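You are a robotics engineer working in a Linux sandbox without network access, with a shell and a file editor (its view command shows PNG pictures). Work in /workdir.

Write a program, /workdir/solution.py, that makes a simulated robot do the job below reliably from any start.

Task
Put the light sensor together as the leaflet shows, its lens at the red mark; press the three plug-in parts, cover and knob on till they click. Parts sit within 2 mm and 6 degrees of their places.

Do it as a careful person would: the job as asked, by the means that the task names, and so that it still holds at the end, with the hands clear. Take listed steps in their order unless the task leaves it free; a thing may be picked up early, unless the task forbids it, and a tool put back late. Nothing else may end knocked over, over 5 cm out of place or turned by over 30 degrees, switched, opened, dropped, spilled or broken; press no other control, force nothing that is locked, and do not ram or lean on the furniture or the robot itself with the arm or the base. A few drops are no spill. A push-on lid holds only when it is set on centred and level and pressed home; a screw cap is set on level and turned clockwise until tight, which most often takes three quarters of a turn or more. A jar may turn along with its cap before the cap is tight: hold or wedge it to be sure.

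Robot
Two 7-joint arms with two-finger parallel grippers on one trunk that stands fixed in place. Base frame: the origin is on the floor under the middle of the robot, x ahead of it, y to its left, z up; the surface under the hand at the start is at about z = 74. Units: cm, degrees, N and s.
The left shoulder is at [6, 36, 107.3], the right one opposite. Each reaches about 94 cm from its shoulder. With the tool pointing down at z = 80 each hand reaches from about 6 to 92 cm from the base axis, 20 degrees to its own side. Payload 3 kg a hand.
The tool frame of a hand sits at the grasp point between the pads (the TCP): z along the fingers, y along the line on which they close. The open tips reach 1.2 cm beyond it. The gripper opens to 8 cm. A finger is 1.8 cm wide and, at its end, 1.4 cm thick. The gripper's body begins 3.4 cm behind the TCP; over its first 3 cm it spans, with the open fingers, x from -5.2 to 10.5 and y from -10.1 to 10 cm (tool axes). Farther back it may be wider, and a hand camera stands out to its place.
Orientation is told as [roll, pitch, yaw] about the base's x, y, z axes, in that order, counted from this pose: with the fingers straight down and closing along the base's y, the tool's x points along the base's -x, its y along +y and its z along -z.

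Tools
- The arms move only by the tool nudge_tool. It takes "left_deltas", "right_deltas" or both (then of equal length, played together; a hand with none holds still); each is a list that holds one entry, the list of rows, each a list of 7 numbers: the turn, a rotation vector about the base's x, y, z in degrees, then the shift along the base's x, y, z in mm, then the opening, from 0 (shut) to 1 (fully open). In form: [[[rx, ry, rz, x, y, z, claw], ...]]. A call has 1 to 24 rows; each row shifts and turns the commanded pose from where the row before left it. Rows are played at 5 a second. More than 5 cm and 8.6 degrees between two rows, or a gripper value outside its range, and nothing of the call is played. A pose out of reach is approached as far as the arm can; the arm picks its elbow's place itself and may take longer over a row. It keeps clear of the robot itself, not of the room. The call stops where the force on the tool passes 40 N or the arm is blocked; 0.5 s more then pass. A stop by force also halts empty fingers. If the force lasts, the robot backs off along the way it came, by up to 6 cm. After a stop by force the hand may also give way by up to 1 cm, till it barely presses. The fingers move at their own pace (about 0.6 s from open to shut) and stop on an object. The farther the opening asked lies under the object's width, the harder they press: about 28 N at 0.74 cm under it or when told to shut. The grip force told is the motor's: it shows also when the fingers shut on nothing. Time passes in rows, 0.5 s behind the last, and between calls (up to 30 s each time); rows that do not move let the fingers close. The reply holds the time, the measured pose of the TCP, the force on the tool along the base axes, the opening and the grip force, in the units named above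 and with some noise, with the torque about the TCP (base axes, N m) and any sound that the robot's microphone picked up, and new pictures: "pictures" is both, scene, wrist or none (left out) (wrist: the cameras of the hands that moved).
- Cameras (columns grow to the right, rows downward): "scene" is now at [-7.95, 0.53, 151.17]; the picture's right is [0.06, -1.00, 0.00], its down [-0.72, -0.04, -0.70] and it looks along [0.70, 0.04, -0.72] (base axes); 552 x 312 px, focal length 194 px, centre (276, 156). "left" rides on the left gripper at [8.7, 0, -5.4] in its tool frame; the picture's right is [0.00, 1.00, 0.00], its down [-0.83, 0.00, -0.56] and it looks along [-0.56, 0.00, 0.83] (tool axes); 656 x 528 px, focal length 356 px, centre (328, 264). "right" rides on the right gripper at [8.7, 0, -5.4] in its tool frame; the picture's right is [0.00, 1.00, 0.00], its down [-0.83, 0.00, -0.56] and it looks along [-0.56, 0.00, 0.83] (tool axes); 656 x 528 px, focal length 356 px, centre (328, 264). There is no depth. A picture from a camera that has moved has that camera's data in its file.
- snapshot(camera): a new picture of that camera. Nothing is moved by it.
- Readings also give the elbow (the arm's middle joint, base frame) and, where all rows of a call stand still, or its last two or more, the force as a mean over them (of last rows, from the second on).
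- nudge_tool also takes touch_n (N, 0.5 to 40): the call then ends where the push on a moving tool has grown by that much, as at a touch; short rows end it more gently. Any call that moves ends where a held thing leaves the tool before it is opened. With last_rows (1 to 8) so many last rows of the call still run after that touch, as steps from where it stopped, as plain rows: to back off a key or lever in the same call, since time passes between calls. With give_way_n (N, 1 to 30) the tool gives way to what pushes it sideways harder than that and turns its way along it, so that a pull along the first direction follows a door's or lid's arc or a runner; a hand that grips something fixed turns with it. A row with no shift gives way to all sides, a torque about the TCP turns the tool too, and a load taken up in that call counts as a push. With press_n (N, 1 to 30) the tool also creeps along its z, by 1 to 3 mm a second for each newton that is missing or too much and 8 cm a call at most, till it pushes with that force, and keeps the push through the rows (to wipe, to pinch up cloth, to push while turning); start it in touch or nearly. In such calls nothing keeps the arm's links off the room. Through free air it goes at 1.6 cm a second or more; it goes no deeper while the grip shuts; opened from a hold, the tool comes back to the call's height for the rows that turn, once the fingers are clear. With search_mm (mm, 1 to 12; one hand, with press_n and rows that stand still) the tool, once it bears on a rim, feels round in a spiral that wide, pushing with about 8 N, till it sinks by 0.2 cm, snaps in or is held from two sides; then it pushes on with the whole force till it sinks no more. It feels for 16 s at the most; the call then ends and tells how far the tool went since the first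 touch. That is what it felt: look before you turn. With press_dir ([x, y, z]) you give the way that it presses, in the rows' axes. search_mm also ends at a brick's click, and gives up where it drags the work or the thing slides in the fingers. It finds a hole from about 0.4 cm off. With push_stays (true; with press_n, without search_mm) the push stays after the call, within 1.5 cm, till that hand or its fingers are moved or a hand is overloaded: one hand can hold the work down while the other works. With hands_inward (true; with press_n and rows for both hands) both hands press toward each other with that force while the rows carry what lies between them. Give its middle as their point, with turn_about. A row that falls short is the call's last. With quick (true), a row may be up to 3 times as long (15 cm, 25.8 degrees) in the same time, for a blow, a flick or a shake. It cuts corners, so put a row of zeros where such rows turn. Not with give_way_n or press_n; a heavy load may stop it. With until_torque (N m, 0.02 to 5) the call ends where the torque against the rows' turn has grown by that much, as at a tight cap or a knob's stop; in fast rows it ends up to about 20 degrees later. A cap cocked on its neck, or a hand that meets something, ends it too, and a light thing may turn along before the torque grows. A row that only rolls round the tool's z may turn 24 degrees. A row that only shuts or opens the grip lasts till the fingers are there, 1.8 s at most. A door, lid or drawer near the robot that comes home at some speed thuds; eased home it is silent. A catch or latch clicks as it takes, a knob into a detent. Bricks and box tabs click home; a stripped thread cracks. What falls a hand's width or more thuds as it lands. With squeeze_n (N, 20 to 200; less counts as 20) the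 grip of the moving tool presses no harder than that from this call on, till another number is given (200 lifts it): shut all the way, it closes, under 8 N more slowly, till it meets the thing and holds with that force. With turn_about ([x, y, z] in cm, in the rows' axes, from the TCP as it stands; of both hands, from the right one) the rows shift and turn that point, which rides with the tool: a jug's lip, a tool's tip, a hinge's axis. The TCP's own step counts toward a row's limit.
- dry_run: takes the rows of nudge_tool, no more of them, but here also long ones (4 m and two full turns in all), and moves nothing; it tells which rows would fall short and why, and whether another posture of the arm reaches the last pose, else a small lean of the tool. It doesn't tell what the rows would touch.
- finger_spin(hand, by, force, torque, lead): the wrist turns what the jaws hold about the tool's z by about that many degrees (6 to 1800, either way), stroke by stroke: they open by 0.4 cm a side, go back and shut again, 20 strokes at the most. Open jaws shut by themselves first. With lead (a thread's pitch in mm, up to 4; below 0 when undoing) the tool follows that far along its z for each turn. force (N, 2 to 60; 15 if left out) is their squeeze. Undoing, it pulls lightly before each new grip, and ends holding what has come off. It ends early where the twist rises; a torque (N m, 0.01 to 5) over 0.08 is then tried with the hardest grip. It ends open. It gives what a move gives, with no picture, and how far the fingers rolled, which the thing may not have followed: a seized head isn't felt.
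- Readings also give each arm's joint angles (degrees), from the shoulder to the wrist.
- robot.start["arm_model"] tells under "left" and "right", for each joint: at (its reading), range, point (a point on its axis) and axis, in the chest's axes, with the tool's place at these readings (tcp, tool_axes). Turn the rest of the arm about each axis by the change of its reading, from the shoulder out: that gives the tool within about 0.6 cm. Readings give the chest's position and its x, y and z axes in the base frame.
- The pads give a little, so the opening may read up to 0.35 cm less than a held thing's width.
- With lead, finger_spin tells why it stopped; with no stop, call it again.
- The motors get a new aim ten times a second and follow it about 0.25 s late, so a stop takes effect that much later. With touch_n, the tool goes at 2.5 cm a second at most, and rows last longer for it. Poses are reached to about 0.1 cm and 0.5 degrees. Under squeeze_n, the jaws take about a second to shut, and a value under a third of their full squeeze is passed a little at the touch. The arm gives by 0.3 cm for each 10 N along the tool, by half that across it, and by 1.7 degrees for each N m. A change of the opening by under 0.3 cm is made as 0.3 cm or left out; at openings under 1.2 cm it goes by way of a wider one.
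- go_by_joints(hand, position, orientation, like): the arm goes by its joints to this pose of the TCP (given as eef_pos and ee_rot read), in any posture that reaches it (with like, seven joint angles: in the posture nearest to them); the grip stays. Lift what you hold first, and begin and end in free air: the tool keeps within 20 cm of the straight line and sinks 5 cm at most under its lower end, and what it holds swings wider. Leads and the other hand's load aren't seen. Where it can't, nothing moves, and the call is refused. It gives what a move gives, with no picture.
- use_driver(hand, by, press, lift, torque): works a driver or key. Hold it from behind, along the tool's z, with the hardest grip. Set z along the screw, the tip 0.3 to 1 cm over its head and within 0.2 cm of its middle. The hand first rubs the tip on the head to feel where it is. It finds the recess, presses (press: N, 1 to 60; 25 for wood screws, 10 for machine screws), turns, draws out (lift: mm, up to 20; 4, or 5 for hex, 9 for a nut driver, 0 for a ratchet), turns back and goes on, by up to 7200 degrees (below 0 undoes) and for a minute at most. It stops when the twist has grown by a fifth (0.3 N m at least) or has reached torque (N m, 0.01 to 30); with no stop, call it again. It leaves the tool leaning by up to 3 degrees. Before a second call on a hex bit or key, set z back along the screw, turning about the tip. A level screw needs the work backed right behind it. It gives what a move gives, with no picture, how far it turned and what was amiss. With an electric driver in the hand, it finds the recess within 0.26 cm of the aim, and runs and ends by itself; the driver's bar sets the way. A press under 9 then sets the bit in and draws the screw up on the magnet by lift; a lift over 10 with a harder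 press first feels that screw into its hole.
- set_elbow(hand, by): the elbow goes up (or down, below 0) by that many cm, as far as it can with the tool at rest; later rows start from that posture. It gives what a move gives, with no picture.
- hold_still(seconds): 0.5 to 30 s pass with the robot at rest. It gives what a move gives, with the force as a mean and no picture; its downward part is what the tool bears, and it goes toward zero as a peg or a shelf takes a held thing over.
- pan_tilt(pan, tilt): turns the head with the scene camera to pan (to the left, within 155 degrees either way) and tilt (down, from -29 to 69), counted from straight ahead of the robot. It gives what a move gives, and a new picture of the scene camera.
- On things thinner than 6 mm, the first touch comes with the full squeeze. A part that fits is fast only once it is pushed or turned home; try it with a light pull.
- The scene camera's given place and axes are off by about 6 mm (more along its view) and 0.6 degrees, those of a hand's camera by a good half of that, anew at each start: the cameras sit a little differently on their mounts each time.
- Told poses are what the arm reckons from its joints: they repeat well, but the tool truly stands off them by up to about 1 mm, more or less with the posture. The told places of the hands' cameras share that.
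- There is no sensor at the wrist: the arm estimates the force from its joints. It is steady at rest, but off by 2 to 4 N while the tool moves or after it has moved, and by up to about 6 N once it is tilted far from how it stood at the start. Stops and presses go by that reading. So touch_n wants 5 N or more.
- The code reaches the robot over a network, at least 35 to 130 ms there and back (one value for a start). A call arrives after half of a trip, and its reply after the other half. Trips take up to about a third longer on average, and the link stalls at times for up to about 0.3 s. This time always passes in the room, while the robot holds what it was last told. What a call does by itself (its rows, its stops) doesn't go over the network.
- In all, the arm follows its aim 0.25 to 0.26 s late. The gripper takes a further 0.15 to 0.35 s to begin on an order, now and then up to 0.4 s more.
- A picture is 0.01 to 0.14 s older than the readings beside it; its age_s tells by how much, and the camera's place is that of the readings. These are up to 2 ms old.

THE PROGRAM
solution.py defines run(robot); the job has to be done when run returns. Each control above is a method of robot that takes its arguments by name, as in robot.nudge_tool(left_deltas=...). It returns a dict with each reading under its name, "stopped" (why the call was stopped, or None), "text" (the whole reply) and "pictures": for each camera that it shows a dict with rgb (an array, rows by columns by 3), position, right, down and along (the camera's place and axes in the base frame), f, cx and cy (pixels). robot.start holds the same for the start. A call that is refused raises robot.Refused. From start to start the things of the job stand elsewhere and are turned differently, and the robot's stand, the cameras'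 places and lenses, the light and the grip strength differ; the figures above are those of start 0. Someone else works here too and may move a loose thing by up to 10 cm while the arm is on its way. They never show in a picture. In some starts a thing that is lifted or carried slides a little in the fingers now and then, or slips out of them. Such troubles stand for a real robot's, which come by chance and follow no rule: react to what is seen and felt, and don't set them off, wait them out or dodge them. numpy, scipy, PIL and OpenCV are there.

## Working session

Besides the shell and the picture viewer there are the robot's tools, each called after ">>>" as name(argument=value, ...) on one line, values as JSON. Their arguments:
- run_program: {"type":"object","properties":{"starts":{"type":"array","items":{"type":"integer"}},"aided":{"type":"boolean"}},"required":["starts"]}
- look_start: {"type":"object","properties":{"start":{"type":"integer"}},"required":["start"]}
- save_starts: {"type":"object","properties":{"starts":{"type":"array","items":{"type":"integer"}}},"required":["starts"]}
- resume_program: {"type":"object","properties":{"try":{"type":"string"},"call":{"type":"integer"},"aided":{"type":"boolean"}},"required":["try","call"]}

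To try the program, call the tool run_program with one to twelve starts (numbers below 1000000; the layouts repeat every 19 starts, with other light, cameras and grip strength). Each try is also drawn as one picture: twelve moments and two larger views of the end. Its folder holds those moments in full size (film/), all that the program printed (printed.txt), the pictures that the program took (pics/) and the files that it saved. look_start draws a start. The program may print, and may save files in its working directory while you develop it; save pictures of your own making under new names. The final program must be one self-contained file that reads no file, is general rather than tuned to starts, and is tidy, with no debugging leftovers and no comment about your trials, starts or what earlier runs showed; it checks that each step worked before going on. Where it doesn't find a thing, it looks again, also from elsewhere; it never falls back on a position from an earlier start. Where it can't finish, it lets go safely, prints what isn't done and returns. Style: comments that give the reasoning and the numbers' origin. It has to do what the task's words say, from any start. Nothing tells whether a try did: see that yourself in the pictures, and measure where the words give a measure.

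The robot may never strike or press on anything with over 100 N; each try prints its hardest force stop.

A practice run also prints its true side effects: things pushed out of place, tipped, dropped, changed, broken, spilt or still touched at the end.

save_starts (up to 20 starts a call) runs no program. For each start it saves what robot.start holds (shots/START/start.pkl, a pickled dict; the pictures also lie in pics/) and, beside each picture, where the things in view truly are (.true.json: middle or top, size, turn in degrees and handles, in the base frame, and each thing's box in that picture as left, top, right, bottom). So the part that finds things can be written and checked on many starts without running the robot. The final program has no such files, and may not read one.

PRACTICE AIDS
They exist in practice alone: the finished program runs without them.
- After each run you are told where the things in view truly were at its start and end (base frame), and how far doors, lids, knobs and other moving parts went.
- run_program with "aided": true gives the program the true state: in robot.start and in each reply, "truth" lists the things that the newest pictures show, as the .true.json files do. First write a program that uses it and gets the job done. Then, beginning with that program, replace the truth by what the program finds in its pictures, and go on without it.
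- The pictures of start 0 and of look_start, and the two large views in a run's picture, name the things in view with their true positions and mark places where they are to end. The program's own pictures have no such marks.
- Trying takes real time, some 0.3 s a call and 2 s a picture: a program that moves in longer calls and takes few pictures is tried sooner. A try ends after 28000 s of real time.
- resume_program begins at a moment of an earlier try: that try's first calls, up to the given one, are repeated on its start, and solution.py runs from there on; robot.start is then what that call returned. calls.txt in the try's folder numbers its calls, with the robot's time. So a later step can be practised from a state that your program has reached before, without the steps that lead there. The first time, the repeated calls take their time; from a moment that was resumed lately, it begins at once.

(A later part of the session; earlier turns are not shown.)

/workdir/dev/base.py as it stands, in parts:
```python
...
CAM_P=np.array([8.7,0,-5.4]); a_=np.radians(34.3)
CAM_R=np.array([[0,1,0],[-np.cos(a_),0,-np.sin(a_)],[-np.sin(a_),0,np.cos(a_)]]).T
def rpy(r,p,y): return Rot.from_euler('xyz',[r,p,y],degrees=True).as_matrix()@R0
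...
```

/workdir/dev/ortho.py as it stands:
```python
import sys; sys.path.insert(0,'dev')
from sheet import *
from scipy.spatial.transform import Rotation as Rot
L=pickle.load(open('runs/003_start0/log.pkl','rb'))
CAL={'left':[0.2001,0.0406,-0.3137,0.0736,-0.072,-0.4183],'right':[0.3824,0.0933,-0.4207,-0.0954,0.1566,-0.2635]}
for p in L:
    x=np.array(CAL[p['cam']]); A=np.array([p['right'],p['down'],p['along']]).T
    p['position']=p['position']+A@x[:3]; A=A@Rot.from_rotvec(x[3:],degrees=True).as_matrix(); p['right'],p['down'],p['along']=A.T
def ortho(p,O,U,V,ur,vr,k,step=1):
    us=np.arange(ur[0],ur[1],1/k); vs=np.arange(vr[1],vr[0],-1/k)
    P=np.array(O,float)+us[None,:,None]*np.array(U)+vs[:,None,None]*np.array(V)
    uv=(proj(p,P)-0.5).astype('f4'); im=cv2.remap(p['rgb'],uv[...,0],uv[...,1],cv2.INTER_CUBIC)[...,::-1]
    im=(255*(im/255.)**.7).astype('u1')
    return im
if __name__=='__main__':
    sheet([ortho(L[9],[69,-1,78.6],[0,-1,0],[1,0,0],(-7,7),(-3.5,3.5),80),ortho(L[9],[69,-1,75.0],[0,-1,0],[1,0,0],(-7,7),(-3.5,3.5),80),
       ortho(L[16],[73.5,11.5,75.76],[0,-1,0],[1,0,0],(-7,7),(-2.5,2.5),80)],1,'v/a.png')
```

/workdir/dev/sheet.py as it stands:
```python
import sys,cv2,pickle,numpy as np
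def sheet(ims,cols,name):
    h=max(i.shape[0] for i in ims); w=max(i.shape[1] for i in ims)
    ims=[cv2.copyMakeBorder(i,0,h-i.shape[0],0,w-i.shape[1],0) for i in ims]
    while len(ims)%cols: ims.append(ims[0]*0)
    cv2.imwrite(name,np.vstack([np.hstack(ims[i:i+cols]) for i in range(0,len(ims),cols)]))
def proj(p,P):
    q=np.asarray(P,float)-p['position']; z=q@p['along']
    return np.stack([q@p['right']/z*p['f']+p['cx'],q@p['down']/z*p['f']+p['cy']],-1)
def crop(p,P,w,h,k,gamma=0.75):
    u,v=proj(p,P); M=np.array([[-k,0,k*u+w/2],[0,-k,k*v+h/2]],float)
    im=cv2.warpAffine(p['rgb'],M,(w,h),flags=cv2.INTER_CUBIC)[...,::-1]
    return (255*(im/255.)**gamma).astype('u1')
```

```bash
cd /workdir; python3 -c "
import sys; sys.path.insert(0,'dev')
from sheet import *
from base import *
np.set_printoptions(precision=3,suppress=True)
L=pickle.load(open('runs/004_start0/log.pkl','rb'))
def mount(p,r,h):
    R=rpy(*r[h+'_ee_rot']); A=np.array([p['right'],p['down'],p['along']]).T
    return np.r_[R.T@(p['position']-np.array(r[h+'_eef_pos'])),Rot.from_matrix(CAM_R.T@R.T@A).as_rotvec(degrees=True)]
for h in ('left','right'):
    m=np.array([mount(p,p['reading'],h) for p in L if p['cam']==h]); print(h,m.mean(0),m.std(0))
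for s in range(5):
    d=pickle.load(open(f'shots/{s}/start.pkl','rb'))
    print([mount(d['pictures'][h],d,h) for h in ('left','right')])
print([k for k in L[5]['reading']])
print([(p['tag'],p['cam']) for p in L])
sheet([p['rgb'][::-1,::-1,::-1] for p in L if p['cam']=='right'][:3]+[p['rgb'][::-1,::-1,::-1] for p in L if p['cam']=='left'][1:2],2,'v/a.png')
"
```

```text
left [ 8.629 -0.066 -5.303  0.084 -0.073  0.046] [0.056 0.019 0.015 0.037 0.053 0.036]
right [ 8.637 -0.014 -5.296  0.072 -0.026 -0.011] [0.03  0.028 0.008 0.051 0.062 0.032]
[array([ 8.75 , -0.065, -5.37 ,  0.009, -0.079,  0.095]), array([ 8.59 ,  0.04 , -5.29 ,  0.001, -0.033,  0.068])]
[array([ 8.751,  0.04 , -5.405,  0.135, -0.056,  0.124]), array([ 8.611, -0.015, -5.295,  0.125, -0.072,  0.111])]
[array([ 8.64 , -0.07 , -5.38 ,  0.146,  0.035,  0.036]), array([ 8.69 ,  0.03 , -5.31 ,  0.087,  0.029, -0.016])]
[array([ 8.58 , -0.075, -5.36 ,  0.098, -0.011, -0.013]), array([ 8.72 ,  0.06 , -5.29 ,  0.087,  0.012,  0.004])]
[array([ 8.639,  0.076, -5.335, -0.   ,  0.072,  0.122]), array([ 8.69 , -0.01 , -5.3  ,  0.017,  0.101,  0.043])]
['stopped', 'text', 't', 'left_eef_pos', 'left_ee_rot', 'left_force', 'left_mean force', 'left_moment', 'left_grip_width', 'left_grip_force', 'left_joint angles', 'left_elbow', 'right_eef_pos', 'right_ee_rot', 'right_force', 'right_mean force', 'right_moment', 'right_grip_width', 'right_grip_force', 'right_joint angles', 'right_elbow', "left joints allow a turn about the tool's z of", "right joints allow a turn about the tool's z of", 'chest position', 'chest axes', 'head pan, tilt', 'truth']
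[('same outer', 'right'), ('same outer', 'left'), ('cross', 'right'), ('cross', 'left'), ('same inner', 'right'), ('same inner', 'left'), ('same outer', 'right'), ('same outer', 'left'), ('opp', 'right'), ('opp', 'left')]
```

View /workdir/v/a.png

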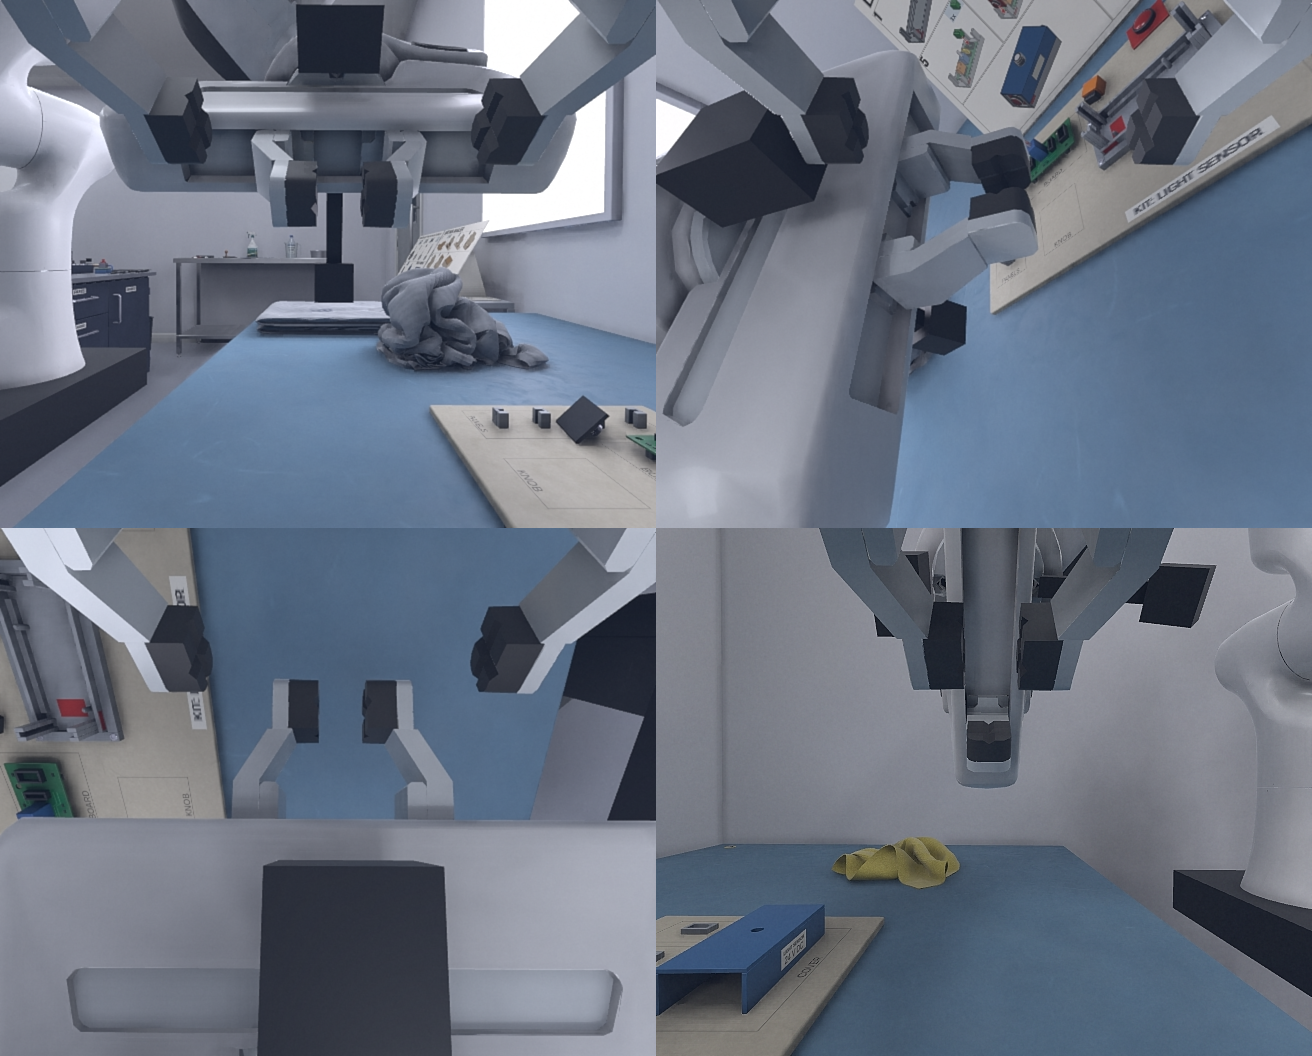

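```bash
mkdir -p /workdir/src && cd /workdir && cat > src/00_head.py <<'E'
import itertools

import cv2
import numpy as np
from scipy.spatial import ConvexHull
from scipy.spatial.transform import Rotation

HANDS = ("left", "right")
X, Y, Z = np.eye(3)
E
cat > src/10_geometry.py <<'E'


# --------------------------------------------------------------------------
# Poses (4 x 4 matrices, cm) and shapes (sets of convex solids)
# --------------------------------------------------------------------------

def pose(place=(0, 0, 0), axes=None):
    matrix = np.eye(4)
    matrix[:3, 3] = place
    if axes is not None:
        matrix[:3, :3] = axes
    return matrix


def turn(axis, degrees):
    return Rotation.from_rotvec(np.asarray(axis, float) * degrees, degrees=True).as_matrix()


def unit(vector):
    return vector / (np.linalg.norm(vector, axis=-1, keepdims=True) + 1e-12)


def inverse(matrix):
    return pose(-matrix[:3, :3].T @ matrix[:3, 3], matrix[:3, :3].T)


def apply(matrix, points):
    return np.asarray(points, float) @ matrix[:3, :3].T + matrix[:3, 3]


def shifted(matrix, shift):
    """The pose moved along the axes that it is given in."""
    return pose(shift) @ matrix


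def turned_about(matrix, point, axes):
    return pose(point - axes @ point, axes) @ matrix


def angle_between(a, b):
    """Degrees between the orientations of two poses."""
    return np.degrees(np.arccos(np.clip((np.trace(a[:3, :3].T @ b[:3, :3]) - 1) / 2, -1, 1)))


def tool_axes(along, closing):
    """The tool's axes from the way its fingers point and the line they close on."""
    along = unit(np.asarray(along, float))
    closing = unit(closing - along * (closing @ along))
    return np.column_stack([np.cross(closing, along), closing, along])


def spread_directions(count):
    """Unit vectors spread evenly over the sphere (a Fibonacci lattice)."""
    z = 1 - (2 * np.arange(count) + 1) / count
    around = np.arange(count) * np.pi * (3 - np.sqrt(5))
    return np.column_stack([np.sqrt(1 - z * z) * np.cos(around), np.sqrt(1 - z * z) * np.sin(around), z])


class Solid:
    """A convex piece of one stuff; `rounding` is the radius of its edges."""

    def __init__(self, corners, stuff, rounding=0.0):
        self.corners, self.stuff, self.rounding = np.array(corners, float), stuff, rounding
        hull = ConvexHull(self.corners)
        _, first, face = np.unique(hull.equations.round(4) + 0.0, axis=0, return_index=True, return_inverse=True)
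        face = face.ravel()
        self.planes = hull.equations[first]
        self.triangles = [(self.corners[t], self.planes[f, :3]) for t, f in zip(hull.simplices, face)]
        self.edges = [(*np.delete(hull.simplices[i], k), face[i], face[j])
                      for i, row in enumerate(hull.neighbors) for k, j in enumerate(row)
                      if i < j and face[i] != face[j]]


def box(x, y, z, stuff, rounding=0.0):
    """Each extent is a pair (from, to), or one number for +- that much."""
    spans = [(-s, s) if np.isscalar(s) else s for s in (x, y, z)]
    return Solid(list(itertools.product(*spans)), stuff, rounding)


def stack(levels, stuff):
    """A centred prism along z through the levels (half x, half y, z)."""
    return Solid([(i * x, j * y, z) for x, y, z in levels for i in (-1, 1) for j in (-1, 1)], stuff)


def rod(axis, foot, levels, stuff, sides=20):
    """A round piece through the levels (radius, distance from `foot` along `axis`)."""
    across = unit(np.cross(axis, X if abs(axis[0]) < 0.5 else Y))
    ring = np.array([turn(axis, 360 * k / sides) @ across for k in range(sides)])
    return Solid(np.vstack([np.array(foot) + radius * ring + h * axis for radius, h in levels]), stuff)


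def frame(x, y, half_x, half_y, wall, z, stuff):
    """Four walls round a rectangular opening with its middle at (x, y)."""
    return ([box((x - half_x - wall, x + half_x + wall), (y + s * half_y, y + s * (half_y + wall)), z, stuff)
             for s in (-1, 1)]
            + [box((x + s * half_x, x + s * (half_x + wall)), (y - half_y, y + half_y), z, stuff) for s in (-1, 1)])


class Shape:
    """Convex solids, with points along their edges for fitting them to pictures."""

    def __init__(self, solids, spacing=0.15):
        self.solids = solids
        self.planes = np.vstack([s.planes for s in solids]).astype(np.float32)
        self.first_plane = np.cumsum([0] + [len(s.planes) for s in solids[:-1]])
        self.corners = np.vstack([s.corners for s in solids])
        self.low, self.high = self.corners.min(0), self.corners.max(0)
        self.middle = (self.low + self.high) / 2
        self.radius = np.linalg.norm(self.corners - self.middle, axis=1).max()
        self.stuffs = sorted({s.stuff for s in solids})
        self._sample_edges(spacing)

    def _sample_edges(self, spacing):
        rows, offset = [], 0
        for solid in self.solids:
            for a, b, i, j in solid.edges:
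                length = np.linalg.norm(solid.corners[b] - solid.corners[a])
                count = max(1, int(length / spacing))
                rows += [(a + offset, b + offset, (k + 0.5) / count, solid.rounding,
                          self.stuffs.index(solid.stuff), *solid.planes[i, :3], *solid.planes[j, :3])
                         for k in range(count)]
            offset += len(solid.corners)
        rows = np.array(rows)
        a, b = self.corners[rows[:, 0].astype(int)], self.corners[rows[:, 1].astype(int)]
        points, one, two = a + rows[:, 2:3] * (b - a), rows[:, 5:8], rows[:, 8:11]
        # An edge doesn't show where a neighbouring solid carries one of its faces straight on.
        lean = (one * two).sum(1, keepdims=True)
        past_one, past_two = unit(two - lean * one), unit(one - lean * two)
        keep = self.distance(points) > -0.004
        for normal, past in ((one, past_one), (two, past_two)):
            keep &= ~((self.distance(points + 0.03 * past - 0.01 * normal) < 0)
                      & (self.distance(points + 0.03 * past + 0.01 * normal) > 0))
        self.edge_rows = rows[keep]
        self.edge_points, self.edge_ways = points[keep], unit(b - a)[keep]
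        self.edge_normals = one[keep], two[keep]
        self.edge_rounding, self.edge_stuff = rows[keep, 3:4], rows[keep, 4].astype(int)
        self.edge_sharp = lean[keep, 0] < 0.85

    def distance(self, points):
        """How far points lie outside (below 0: inside); too small, never too large, near corners."""
        depth = points.astype(np.float32) @ self.planes[:, :3].T + self.planes[:, 3]
        return np.maximum.reduceat(depth, self.first_plane, axis=1).min(1)

    def hides(self, points, eye, shrink=0.012):
        """Whether the line from each point to the eye passes through the shape."""
        hidden = np.zeros(len(points), bool)
        ray = eye - points
        along = np.clip(((self.middle - points) * ray).sum(1) / (ray * ray).sum(1), 0, 1)
        near = np.linalg.norm(points + along[:, None] * ray - self.middle, axis=1) < self.radius
        if near.any():
            start = points[near].astype(np.float32) @ self.planes[:, :3].T + (self.planes[:, 3] + shrink)
            slope = ray[near].astype(np.float32) @ self.planes[:, :3].T + np.float32(1e-9)
            cut = -start / slope
            enter = np.maximum.reduceat(np.where(slope < 0, cut, 0), self.first_plane, axis=1)
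            leave = np.minimum.reduceat(np.where(slope > 0, cut, 1), self.first_plane, axis=1)
            hidden[near] = (np.maximum(enter, 0) < np.minimum(leave, 1)).any(1)
        return hidden

    def surface(self, spacing):
        """Points over the outer surface: places, normals, areas and the index of their stuff."""
        rows = []
        for solid in self.solids:
            for (a, b, c), normal in solid.triangles:
                area = np.linalg.norm(np.cross(b - a, c - a)) / 2
                count = max(1, int(round(area / spacing ** 2)))
                # The plastic-number lattice, folded into the triangle, covers it evenly.
                u = (1 / 3 + np.arange(count)[:, None] * np.array([0.754878, 0.569840])) % 1
                u = np.where(u.sum(1, keepdims=True) > 1, 1 - u, u)
                rows += [(*p, *normal, area / count, self.stuffs.index(solid.stuff))
                         for p in a + u[:, :1] * (b - a) + u[:, 1:] * (c - a)]
        rows = np.array(rows)
        rows = rows[self.distance(rows[:, :3] + 0.003 * rows[:, 3:6]) > 0]
        return rows[:, :3], rows[:, 3:6], rows[:, 6], rows[:, 7].astype(int)
E
python3 - <<'E'
import sys; sys.path.insert(0,'/workdir/dev')
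import os; os.chdir('/workdir')
from ortho import *
L2=pickle.load(open('runs/002_start0/log.pkl','rb'))
p=L2[7]; x=np.array(CAL['left']); A=np.array([p['right'],p['down'],p['along']]).T
p['position']=p['position']+A@x[:3]; A=A@Rot.from_rotvec(x[3:],degrees=True).as_matrix(); p['right'],p['down'],p['along']=A.T
a=ortho(p,[69,-1,75.2],[0,-1,0],[1,0,0],(9,24),(2,7),60)
b=ortho(p,[69,-1,76.2],[1,0,0],[0,1,0],(-7.5,7.5),(19,23),60)
# fingers: plane x_tool=0.88 of picture 5 (opening 2)
A=np.array([L[5]['right'],L[5]['down'],L[5]['along']]).T
L3=pickle.load(open('runs/003_start0/log.pkl','rb'))
from base import CAM_R,CAM_P
def toolpic(i):
    q=L3[i]; A=np.array([q['right'],q['down'],q['along']]).T; R=A@CAM_R.T; t=q['position']-R@np.array([8.66,0,-5.33])
    return ortho(L[i],t+R[:,0]*0.88,R[:,1],-R[:,2],(-7.5,7.5),(-1.6,3.5),60)
sheet([a,b,toolpic(5),toolpic(3)],1,'v/a.png')
E
```

```text
(no output)
```

View /workdir/v/a.png

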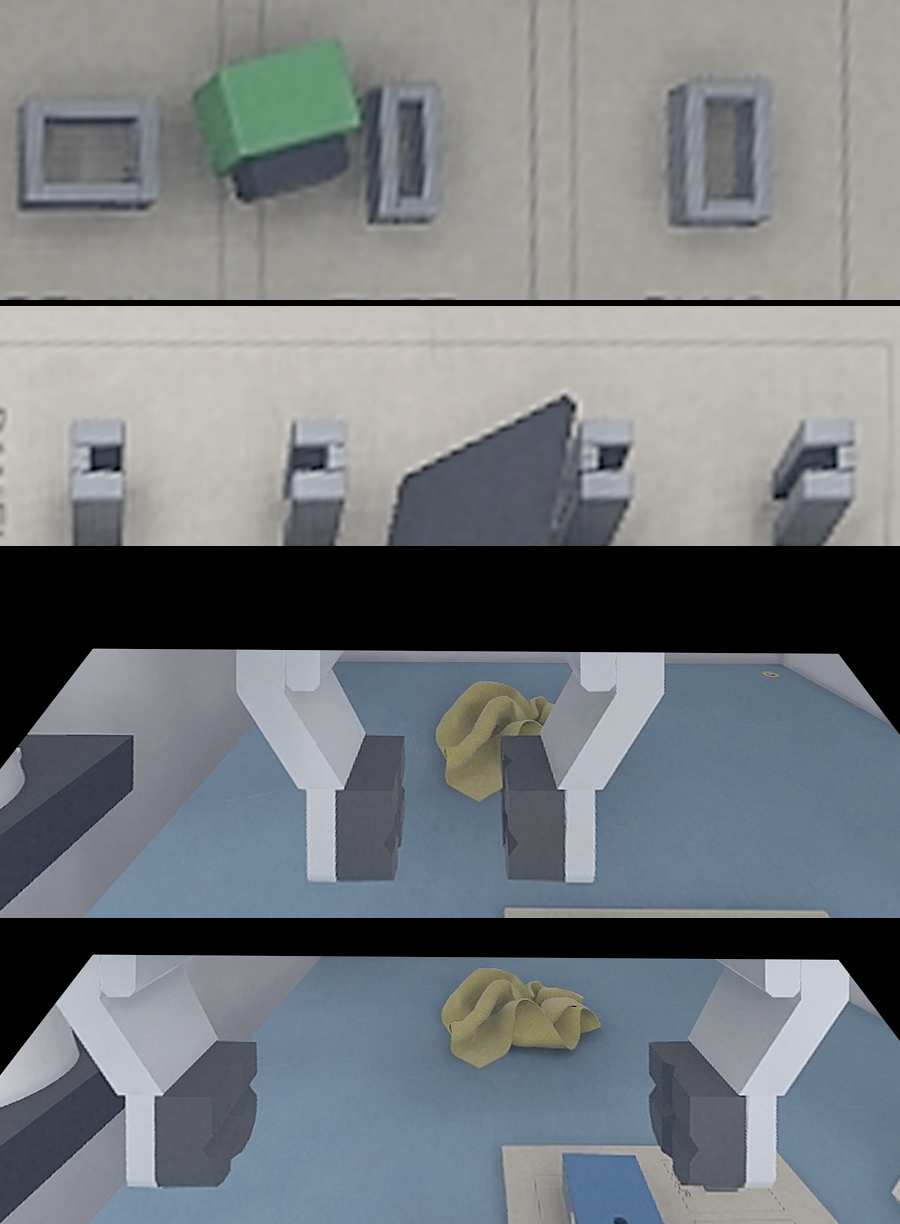

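```bash
cd /workdir && cat > dev/fit0.py <<'E'
import sys,pickle; sys.path.insert(0,'dev')
exec(open('src/00_head.py').read()); exec(open('src/10_geometry.py').read())
from sheet import sheet
np.set_printoptions(precision=3,suppress=True,linewidth=200)
class V:
    def __init__(s,p,cal):
        s.p=p; s.hand=p['cam']; s.told=pose(p['position'],Rotation.from_matrix(np.array([p['right'],p['down'],p['along']]).T).as_matrix())
        s.camera=s.told@pose(cal[:3],Rotation.from_rotvec(cal[3:],degrees=True).as_matrix()); s.f=p['f']; s.c=np.array([p['cx'],p['cy']])-.5
        s.img=cv2.GaussianBlur(p['rgb'].astype('f4'),(0,0),.6)
    def proj(s,P):
        q=apply(inverse(s.camera),P); return q[:,:2]/q[:,2:]*s.f+s.c
def visible(sh,T,v,others=()):
    eye=apply(inverse(T),v.camera[:3,3]); ray=unit(eye-sh.edge_points); a,b=sh.edge_normals
    fa,fb=(a*ray).sum(1),(b*ray).sum(1); sil=(fa>0)!=(fb>0)
    idx=np.flatnonzero(sil|((fa>.12)&(fb>.12)&sh.edge_sharp))
    P=apply(T,sh.edge_points[idx]); uv=v.proj(P); z=apply(inverse(v.camera),P)[:,2]
    ok=(z>2)&(uv>6).all(1)&(uv<[650,522]).all(1)
    idx=idx[ok]; idx=idx[~sh.hides(sh.edge_points[idx],eye)]
    for o,To in others:
        Ti=inverse(To); idx=idx[~o.hides(apply(Ti@T,sh.edge_points[idx]),apply(Ti,v.camera[:3,3]),-.05)]
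    m=unit(np.cross(sh.edge_ways[idx],ray[idx])); s=a[idx]+b[idx]; m*=np.sign((m*s).sum(1))[:,None]
    off=sh.edge_rounding[idx]*(np.where(sil[idx,None],m,unit(s))-s)
    return idx,off,m,sil[idx]
def profile(v,P,W,M,reach):
    uv=v.proj(P); t=unit(v.proj(P+.01*W)-uv); n=t[:,::-1]*[1,-1]; n*=np.sign(((v.proj(P+.01*M)-uv)*n).sum(1))[:,None]
    s=np.arange(-reach-1,reach+1.01,.5); acc=0
    for k in(-1.5,0,1.5):
        g=(uv[:,None]+s[None,:,None]*n[:,None]+k*t[:,None]).astype('f4'); acc=acc+cv2.remap(v.img,g[...,0],g[...,1],cv2.INTER_CUBIC,borderMode=cv2.BORDER_REPLICATE)/3
    g=np.linalg.norm(acc[:,2:]-acc[:,:-2],axis=2); s=s[1:-1]
    pk=(g[:,1:-1]>=g[:,:-2])&(g[:,1:-1]>g[:,2:]); sub=.25*(g[:,:-2]-g[:,2:])/(g[:,:-2]-2*g[:,1:-1]+g[:,2:]-1e-6)
    return uv,n,s[1:-1]+sub*pk,np.where(pk,g[:,1:-1],0)
def measure(build,par,free,T,views,others=(),sig=(4,2.5,1.5,1,.7,.7),view_sd=(.05,.05),pose_sd=(1,10),spacing=.12):
    par=dict(par); p0=dict(par); nv=len(views); nf=len(free); cams=[v.camera.copy() for v in views]; x=np.zeros(6*nv)
    T0=T.copy(); xt=np.zeros(6)
    for sg in sig:
        sh=Shape(build(par),spacing); R=sh.edge_rows; ia,ib=R[:,0].astype(int),R[:,1].astype(int); D=[]
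        for k in free:
            c=np.vstack([s.corners for s in build({**par,k:par[k]+1e-3})]); D.append((c[ia]+R[:,2:3]*(c[ib]-c[ia])-sh.edge_points)/1e-3)
        D=np.stack(D,2) if nf else np.zeros((len(R),3,0))
        n=nf+6+6*nv; H=np.zeros((n,n)); g=np.zeros(n); rs=[]
        for i,v in enumerate(views):
            idx,off,m,sil=visible(sh,T,v,others(v) if callable(others) else others)
            if len(idx)<3: continue
            P=apply(T,sh.edge_points[idx]+off); uv,nn,s,st=profile(v,P,sh.edge_ways[idx]@T[:3,:3].T,m@T[:3,:3].T,int(2.5*sg+1))
            w=np.minimum(st,25)**2*np.exp(-s**2/2/sg**2); tot=w.sum(1); r=(w*s).sum(1)/(tot+1e-9); wt=tot/(tot+25)*np.where(sil,1,.5)/(1+(r/sg)**2)
            q=apply(inverse(v.camera),P); gq=np.c_[nn*v.f/q[:,2:],-(nn*q[:,:2]).sum(1)*v.f/q[:,2]**2]; gw=gq@v.camera[:3,:3].T
            J=np.zeros((len(r),n)); J[:,:nf]=np.einsum('ni,nik->nk',gw@T[:3,:3],D[idx]); J[:,nf:nf+3]=gw; J[:,nf+3:nf+6]=np.cross(P-T[:3,3],gw)
            J[:,nf+6+6*i:nf+12+6*i]=-np.c_[gq,np.cross(q,gq)]
            H+=J.T@(J*wt[:,None]); g+=J.T@(wt*r); rs.append(r[wt>.3])
        pr=np.r_[[1/.1**2]*nf,np.repeat([1/pose_sd[0]**2,1/np.radians(pose_sd[1])**2],3),np.tile(np.repeat([1/view_sd[0]**2,1/np.radians(view_sd[1])**2],3),nv)]*3
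        cur=np.r_[[par[k]-p0[k] for k in free],xt,x]
        d=np.linalg.solve(H+np.diag(pr),g-pr*cur)
        for k,dd in zip(free,d): par[k]+=dd
        xt+=d[nf:nf+6]; T=pose(T[:3,3]+d[nf:nf+3],Rotation.from_rotvec(d[nf+3:nf+6]).as_matrix()@T[:3,:3]); x+=d[nf+6:]
        for i,v in enumerate(views): v.camera=cams[i]@pose(x[6*i:6*i+3],Rotation.from_rotvec(x[6*i+3:6*i+6]).as_matrix())
    sd=np.sqrt(np.diag(np.linalg.inv(H+np.diag(pr))))
    print('res',np.median(abs(np.concatenate(rs))).round(2),T[:3,3],Rotation.from_matrix(T[:3,:3]).as_euler('xyz',degrees=True),' '.join(f'{k}={par[k]:.3f}({s:.3f})' for k,s in zip(free,sd)))
    return par,T
def overlay(v,sh,T,w,h,k,others=(),centre=None):
    u=v.proj(apply(T,[sh.middle if centre is None else centre]))[0]; M=np.array([[-k,0,k*u[0]+w/2],[0,-k,k*u[1]+h/2]])
    im=cv2.warpAffine(v.p['rgb'],M,(w,h),flags=cv2.INTER_CUBIC)[...,::-1]; im=(255*(im/255.)**.7).astype('u1')
    idx,off,m,sil=visible(sh,T,v,others)
    for p,s in zip(v.proj(apply(T,sh.edge_points[idx]+off))@M[:,:2].T+M[:,2],sil): cv2.circle(im,tuple((p*8).astype(int)),8,(255,0,255) if s else (0,255,255),-1,cv2.LINE_AA,3)
    return im
E
cat > dev/m1.py <<'E'
exec(open('dev/fit0.py').read())
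L=pickle.load(open('runs/003_start0/log.pkl','rb'))
CAL={'left':np.array([0.2001,0.0406,-0.3137,0.0736,-0.072,-0.4183]),'right':np.array([0.3824,0.0933,-0.4207,-0.0954,0.1566,-0.2635])}
VS=[V(p,CAL[p['cam']]) for p in L]
def base(p):
    S=[box(2.6,5.5,(0,p['fl']),'grey')]+frame(0,0,p['nx'],p['ny'],p['nw'],(0,p['nh']),'grey')
    for s in(-1,1):
        S+=[box((s*p['wi'],s*2.6),5.5,(0,p['wh']),'grey'),box((s*p['li'],s*p['wi']),p['ll'],(0,p['lh']),'grey')]
        for t in(-1,1):
            S+=[box((s*p['pi'],s*p['po']),(t*p['y0'],t*p['y1']),(0,p['ph']),'grey'),box((s*p['pi'],s*p['po']),(t*p['y2'],t*p['y3']),(0,p['ph']),'grey'),box((s*p['pb'],s*p['po']),(t*p['y1'],t*p['y2']),(0,p['ph']),'grey')]
    S+=[box(p['rx'],(p['r0'],p['r1']),(0,p['fl']+.02),'red')]
    S+=[rod(Z,(x,y,0),[(p['pr'],0),(p['pr'],p['p1']),(p['pt'],p['p2'])],'grey',12) for x,y in((-p['px'],p['pya']),(p['px'],p['pyb']))]
    return S
pb=dict(fl=.2,nx=2.63,ny=5.53,nw=.8,nh=.5,wi=2.35,wh=1.1,li=1.95,ll=3.95,lh=.6,pi=1.62,po=2.26,pb=2.02,y0=4.5,y1=4.8,y2=5.17,y3=5.48,ph=3.8,rx=1.1,r0=3.0,r1=4.4,pr=.2,p1=1.0,pt=.12,p2=1.2,px=1.6,pya=3.7,pyb=-2.2)
vs=[VS[i] for i in (8,9,10,11,12,13,14,28,29,30,31)]
_,T=measure(base,pb,[],pose((69,-1,74.8)),vs,view_sd=(.05,.05))
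pb,T=measure(base,pb,list(pb),T,vs,sig=(3,2,2,1.5,1.5,1,1,.7,.7))
def pcb(p):
    t=p['t']
    S=[box(2.2,4.3,(0,t),'board'),box(p['tw'],p['tw'],(0,p['th']),'blue',.06),rod(Z,(0,0,0),[(p['sr'],0),(p['sr'],p['s1']),(p['st'],p['s2'])],'metal',16)]
    for k in 'rfp': S+=frame(0,p[k+'y'],p[k+'a'],p[k+'b'],p['w'],(0,p['h']),'dark')
    S+=[rod(Z,(x,y,0),[(p['hr'],0),(p['hr'],t+.012)],'hole',12) for x,y in((-p['px'],p['pya']),(p['px'],p['pyb']))]
    return S
pp=dict(t=.16,tw=.7,th=2.4,sr=.3,s1=3.95,st=.2,s2=4.2,w=.2,h=.66,ry=2.45,ra=.52,rb=.8,fy=-1.55,fa=.82,fb=.17,py=-3.25,pa=.85,pb=.4,hr=.25,px=1.63,pya=3.7,pyb=-2.2)
vp=[VS[i] for i in (15,16,17,18,19,20,22)]
_,Tp=measure(pcb,pp,[],pose((73.5,11.5,75.6)),vp)
pp,Tp=measure(pcb,pp,list(pp),Tp,vp,sig=(4,3,2,2,1.5,1.5,1,1,.7,.7))
sheet([overlay(VS[8],Shape(base(pb),.1),T,1200,600,2.7),overlay(VS[15],Shape(pcb(pp),.1),Tp,1200,500,3.2)],1,'v/a.png')
E
time python3 dev/m1.py
```

```text
res 0.31 [69.014 -0.991 74.874] [-0.017 -0.145  0.02 ] 
res 0.16 [69.022 -0.991 74.794] [ 0.012 -0.13   0.031] fl=0.254(0.008) nx=2.670(0.002) ny=5.573(0.002) nw=0.779(0.002) nh=0.754(0.006) wi=2.313(0.001) wh=1.352(0.006) li=1.862(0.002) ll=4.008(0.005) lh=0.738(0.007) pi=1.616(0.001) po=2.243(0.002) pb=2.000(0.003) y0=4.519(0.002) y1=4.814(0.002) y2=5.204(0.002) y3=5.504(0.002) ph=3.770(0.007) rx=1.107(0.004) r0=2.999(0.004) r1=4.415(0.005) pr=0.203(0.003) p1=1.149(0.032) pt=0.118(0.004) p2=1.454(0.010) px=1.628(0.003) pya=3.697(0.004) pyb=-2.193(0.004)
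res 0.21 [73.49  11.467 75.572] [-0.005 -0.031  0.025] 
res 0.18 [73.481 11.472 75.719] [-0.084 -0.065 -0.029] t=0.015(0.007) tw=0.700(0.002) th=2.216(0.009) sr=0.303(0.003) s1=3.910(0.016) st=0.199(0.006) s2=4.052(0.011) w=0.055(0.004) h=0.592(0.007) ry=2.511(0.004) ra=0.678(0.005) rb=0.831(0.004) fy=-1.471(0.005) fa=0.928(0.007) fb=0.252(0.005) py=-3.257(0.005) pa=0.972(0.006) pb=0.484(0.005) hr=0.248(0.005) px=1.620(0.007) pya=3.715(0.008) pyb=-2.204(0.010)
real	0m9.848s
user	0m16.131s
sys	0m0.579s
```

```bash
cd /workdir && sed -i 's/^pp=dict.*/pp=dict(t=.16,tw=.7,th=2.36,sr=.3,s1=4.05,st=.2,s2=4.2,w=.18,h=.74,ry=2.5,ra=.57,rb=.78,fy=-1.48,fa=.82,fb=.19,py=-3.25,pa=.87,pb=.40,hr=.25,px=1.63,pya=3.7,pyb=-2.2)/; s/^pp,Tp=measure.*/pp,Tp=measure(pcb,pp,[k for k in pp if k not in("t",)],Tp,vp,sig=(1.5,1.2,1,1,1,.7,.7,.7))/' dev/m1.py && OMP_NUM_THREADS=1 python3 dev/m1.py
```

```text
res 0.31 [69.014 -0.991 74.874] [-0.017 -0.145  0.02 ] 
res 0.16 [69.022 -0.991 74.794] [ 0.012 -0.13   0.031] fl=0.254(0.008) nx=2.670(0.002) ny=5.573(0.002) nw=0.779(0.002) nh=0.754(0.006) wi=2.313(0.001) wh=1.352(0.006) li=1.862(0.002) ll=4.008(0.005) lh=0.738(0.007) pi=1.616(0.001) po=2.243(0.002) pb=2.000(0.003) y0=4.519(0.002) y1=4.814(0.002) y2=5.204(0.002) y3=5.504(0.002) ph=3.770(0.007) rx=1.107(0.004) r0=2.999(0.004) r1=4.415(0.005) pr=0.203(0.003) p1=1.149(0.032) pt=0.118(0.004) p2=1.454(0.010) px=1.628(0.003) pya=3.697(0.004) pyb=-2.193(0.004)
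res 0.21 [73.486 11.455 75.574] [-0.114 -0.028 -0.01 ] 
res 0.14 [73.498 11.469 75.555] [-0.014 -0.127  0.033] tw=0.701(0.002) th=2.357(0.008) sr=0.304(0.003) s1=4.044(0.015) st=0.200(0.006) s2=4.202(0.008) w=0.179(0.003) h=0.758(0.004) ry=2.471(0.003) ra=0.542(0.003) rb=0.791(0.003) fy=-1.556(0.004) fa=0.795(0.006) fb=0.189(0.004) py=-3.308(0.004) pa=0.846(0.004) pb=0.392(0.003) hr=0.257(0.005) px=1.625(0.007) pya=3.728(0.009) pyb=-2.196(0.012)
```

View /workdir/v/a.png

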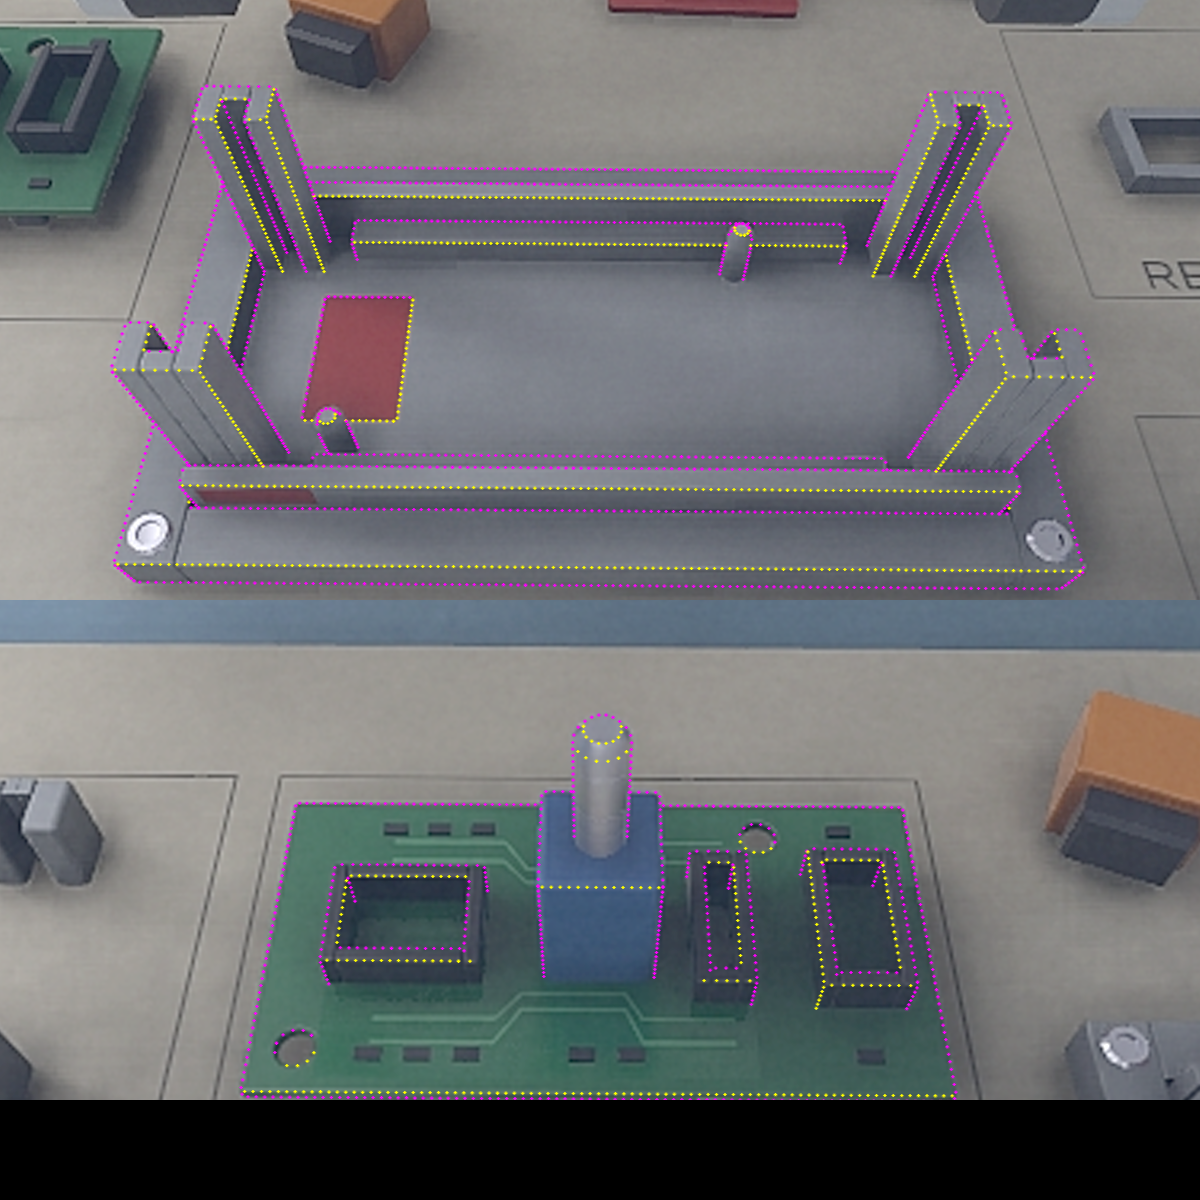

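```bash
cd /workdir && cat > dev/m2.py <<'E'
exec(open('dev/fit0.py').read())
L=pickle.load(open('runs/003_start0/log.pkl','rb'))
CAL={'left':np.array([0.2001,0.0406,-0.3137,0.0736,-0.072,-0.4183]),'right':np.array([0.3824,0.0933,-0.4207,-0.0954,0.1566,-0.2635])}
def VV(ids): return [V(L[i],CAL[L[i]['cam']]) for i in ids]
def plug(p): return [box(p['x'],p['y'],(p['f'],p['h']),'c',.07),stack([(p['a']-p['c'],p['b']-p['c2'],0),(p['a'],p['b'],p['ch']),(p['a'],p['b'],p['f']+.1)],'dark')]
def at(c,R,mid): return pose(np.array(c)-R@np.array(mid,float),R)
ims=[]
def do(build,p,free,T,ids,k,show,**kw):
    vs=VV(ids); _,T=measure(build,p,[],T,vs,sig=(5,4,3,2,1.5),view_sd=(.03,.05)); p,T=measure(build,p,free,T,vs,sig=(2,1.5,1.2,1,1,.7,.7),spacing=.07,**kw)
    for i in show: ims.append(overlay(vs[i],Shape(build(p),.08),T,340,300,k))
p=dict(x=.75,y=1,f=.6,h=2.3,a=.5,b=.75,c=.1,c2=.1,ch=.13)
do(plug,p,list(p),at((76.1,3.7,75.55),turn(Z,-22)@turn(Y,90),(0,0,1.15)),(25,26,27,18,19,15,16,9,10,11,29),3,(0,2))
p=dict(x=.95,y=.25,f=.6,h=1.9,a=.76,b=.15,c=.1,c2=.08,ch=.15)
do(plug,p,list(p),at((79,-8.7,75.05),turn(Z,-27)@turn(Y,90)@turn(Z,90),(0,0,.95)),(32,33,34,36,26,35),3,(0,2))
p=dict(x=1,y=.55,f=.6,h=2.1,a=.8,b=.35,c=.1,c2=.1,ch=.13)
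do(plug,p,list(p),at((73.9,-14.6,75.35),turn(Z,15)@turn(Y,90)@turn(Z,90),(0,0,1.05)),(35,36,37,38,39,41),2.8,(0,1))
def plate(p,s): return [stack([(p['w']-p['c'],p['t']-p['c2'],0),(p['w'],p['t'],p['ch']),(p['w'],p['t'],p['h'])],s)]
def lens(p): return plate(p,'red')+[rod(Y,(0,0,p['z']),[(p['r'],0),(p['r'],p['y'])],'dark'),rod(Y,(0,0,p['z']),[(p['r2'],0),(p['r2'],p['y']+.015)],'red')]
p=dict(w=1.95,t=.14,c=.1,c2=.06,ch=.2,h=3.4,z=1.9,r=1.1,y=.55,r2=.9)
do(lens,p,list(p),at((79,-3.2,74.94),turn(Z,-1)@turn(Y,90)@turn(Z,90),(0,0,1.7)),(25,26,27,32,33,36,9,12,29),2,(0,3))
def sock(p): return plate(p,'dark')+[rod(-Y,(0,0,p['z']),[(p['r'],0),(p['r'],p['y'])],'metal'),rod(-Y,(0,0,p['z']),[(p['r2'],0),(p['r2'],p['y2'])],'metal')]
p=dict(w=1.95,t=.14,c=.1,c2=.06,ch=.2,h=3.4,z=1.9,r=.55,y=1.45,r2=.85,y2=.4)
do(sock,p,list(p),at((69.7,17.8,75.7),turn(Z,-12)@turn(Y,41)@turn(Z,90),(0,-.66,1.7)),(21,22,23,24,15,16,17,19),1.8,(1,3))
def knob(p): return [rod(Z,(0,0,0),[(p['r'],0),(p['r'],p['h1']),(p['r1'],p['h'])],'dark'),rod(Z,(0,0,0),[(p['r2'],.5),(p['r2'],p['h']+.015)],'white')]
p=dict(r=.8,h1=1.2,r1=.72,h=1.3,r2=.52)
do(knob,p,['r','r2','r1'],pose((80.9,-13.6,74)),(32,33,34,36,37,35),3,(0,))
def cover(p): return [box(p['x'],p['y'],(p['h']-p['t'],p['h']),'blue')]+[box((s*(p['x']-p['w']),s*p['x']),p['y'],(0,p['h']-p['t']),'blue') for s in(-1,1)]+[rod(Z,(0,p['hy'],0),[(p['r'],p['h']-.1),(p['r'],p['h']+.012)],'hole'),box((-p['x']-.012,-p['x']+.1),p['ly'],(p['l0'],p['l1']),'white')]
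p=dict(x=2.6,y=5.5,h=2.7,t=.2,w=.28,r=.4,hy=0,ly=2,l0=.6,l1=2)
do(cover,p,list(p),pose((64.5,-16,74.8),turn(Z,2)),(39,40,41,42,11,31,38),.85,(3,))
def hold(p): return sum([frame(p['x'],p[k+'y'],p[k+'a'],p[k+'b'],p['w'],(0,p['h']),'grey') for k in 'rfp'],[])
p=dict(x=4.5,w=.3,h=.5,ry=-10.5,ra=.57,rb=.82,fy=-15.8,fa=.82,fb=.2,py=-21.1,pa=.87,pb=.42)
vs=VV((35,36,37,38,39,41,32,34)); p,T=measure(hold,p,list(p),pose((69,-1,74.8)),vs,sig=(3,2,1.5,1,1,.7),pose_sd=(.001,.01)); ims.append(overlay(vs[0],Shape(hold(p),.1),T,340,300,1))
def ph(p): return [box((x+s*a,x+s*p['o']),(p['y']+b,p['y']+c),(0,p['h']),'grey') for x in(p['x1'],p['x2']) for s in(-1,1) for a,b,c in((p['i'],p['g'],p['e']),(p['i'],-p['e'],-p['g']),(p['b'],-p['g'],p['g']))]
p=dict(x1=-4,x2=4.5,y=20.5,o=2.3,i=1.5,b=2.0,g=.22,e=.66,h=1.4)
vs=VV((21,22,23,24,15,16,19)); p,T=measure(ph,p,list(p),pose((69,-1,74.8)),vs,sig=(3,2,1.5,1,1,.7),pose_sd=(.001,.01)); ims.append(overlay(vs[1],Shape(ph(p),.1),T,340,300,1))
sheet(ims,4,'v/a.png')
E
OMP_NUM_THREADS=1 python3 dev/m2.py
```

```text
res 0.33 [75.064  4.141 75.503] [-14.22   89.843 -36.582] 
res 0.11 [75.066  4.135 75.515] [-20.299  89.504 -42.655] x=0.735(0.004) y=0.990(0.002) f=0.609(0.004) h=2.294(0.005) a=0.506(0.008) b=0.751(0.004) c=0.072(0.010) c2=0.065(0.006) ch=0.158(0.018)
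res 0.47 [78.227 -8.297 75.092] [91.383 -0.524 68.406] 
res 0.18 [78.308 -8.328 75.065] [89.251 -0.428 68.138] x=0.950(0.004) y=0.254(0.005) f=0.484(0.007) h=1.788(0.008) a=0.754(0.006) b=0.144(0.008) c=0.093(0.039) c2=0.068(0.014) ch=0.042(0.008)
res 0.35 [ 72.902 -14.78   75.365] [ 89.426   0.521 104.765] 
res 0.13 [ 72.918 -14.775  75.364] [ 89.592   0.36  104.819] x=1.017(0.003) y=0.547(0.005) f=0.591(0.006) h=2.089(0.007) a=0.802(0.006) b=0.339(0.010) c=0.074(0.013) c2=0.060(0.013) ch=0.074(0.013)
res 0.33 [77.301 -3.131 74.972] [89.4    0.222 87.699] 
res 0.14 [77.279 -3.131 74.968] [89.866  0.015 87.773] w=1.940(0.003) t=0.142(0.003) c=0.071(0.012) c2=0.077(0.005) ch=0.146(0.004) h=3.447(0.007) z=1.895(0.005) r=1.075(0.004) y=0.646(0.005) r2=0.964(0.003)
res 0.38 [68.032 18.075 74.935] [42.152 -0.025 77.682] 
res 0.05 [68.023 18.076 74.877] [41.255  0.042 77.648] w=1.937(0.004) t=0.149(0.002) c=0.080(0.016) c2=0.080(0.010) ch=0.170(0.025) h=3.451(0.012) z=1.827(0.022) r=0.588(0.017) y=1.448(0.012) r2=0.865(0.038) y2=0.408(0.011)
res 0.53 [ 80.988 -13.533  74.012] [ 1.153  1.57  -0.935] 
res 0.19 [ 80.98  -13.537  74.007] [ 0.301 -0.232 -2.14 ] r=0.811(0.004) r2=0.560(0.004) r1=0.738(0.006)
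res 0.25 [ 64.565 -15.931  74.766] [-0.068 -0.22   2.036] 
res 0.13 [ 64.555 -15.939  74.801] [-0.028 -0.129  2.021] x=2.593(0.003) y=5.486(0.005) h=2.668(0.005) t=0.254(0.006) w=0.282(0.003) r=0.397(0.007) hy=0.006(0.009) ly=1.820(0.005) l0=0.532(0.007) l1=1.959(0.009)
res 0.2 [69.  -1.  74.8] [-0.001 -0.     0.001] x=4.560(0.011) w=0.280(0.002) h=0.471(0.004) ry=-10.434(0.010) ra=0.569(0.002) rb=0.816(0.002) fy=-15.740(0.011) fa=0.819(0.004) fb=0.216(0.002) py=-21.044(0.013) pa=0.867(0.004) pb=0.416(0.004)
res 0.18 [69.  -1.  74.8] [ 0.    -0.001  0.003] x1=-4.033(0.012) x2=4.471(0.012) y=20.493(0.012) o=2.285(0.003) i=1.422(0.002) b=2.013(0.005) g=0.225(0.002) e=0.664(0.002) h=1.356(0.006)
```

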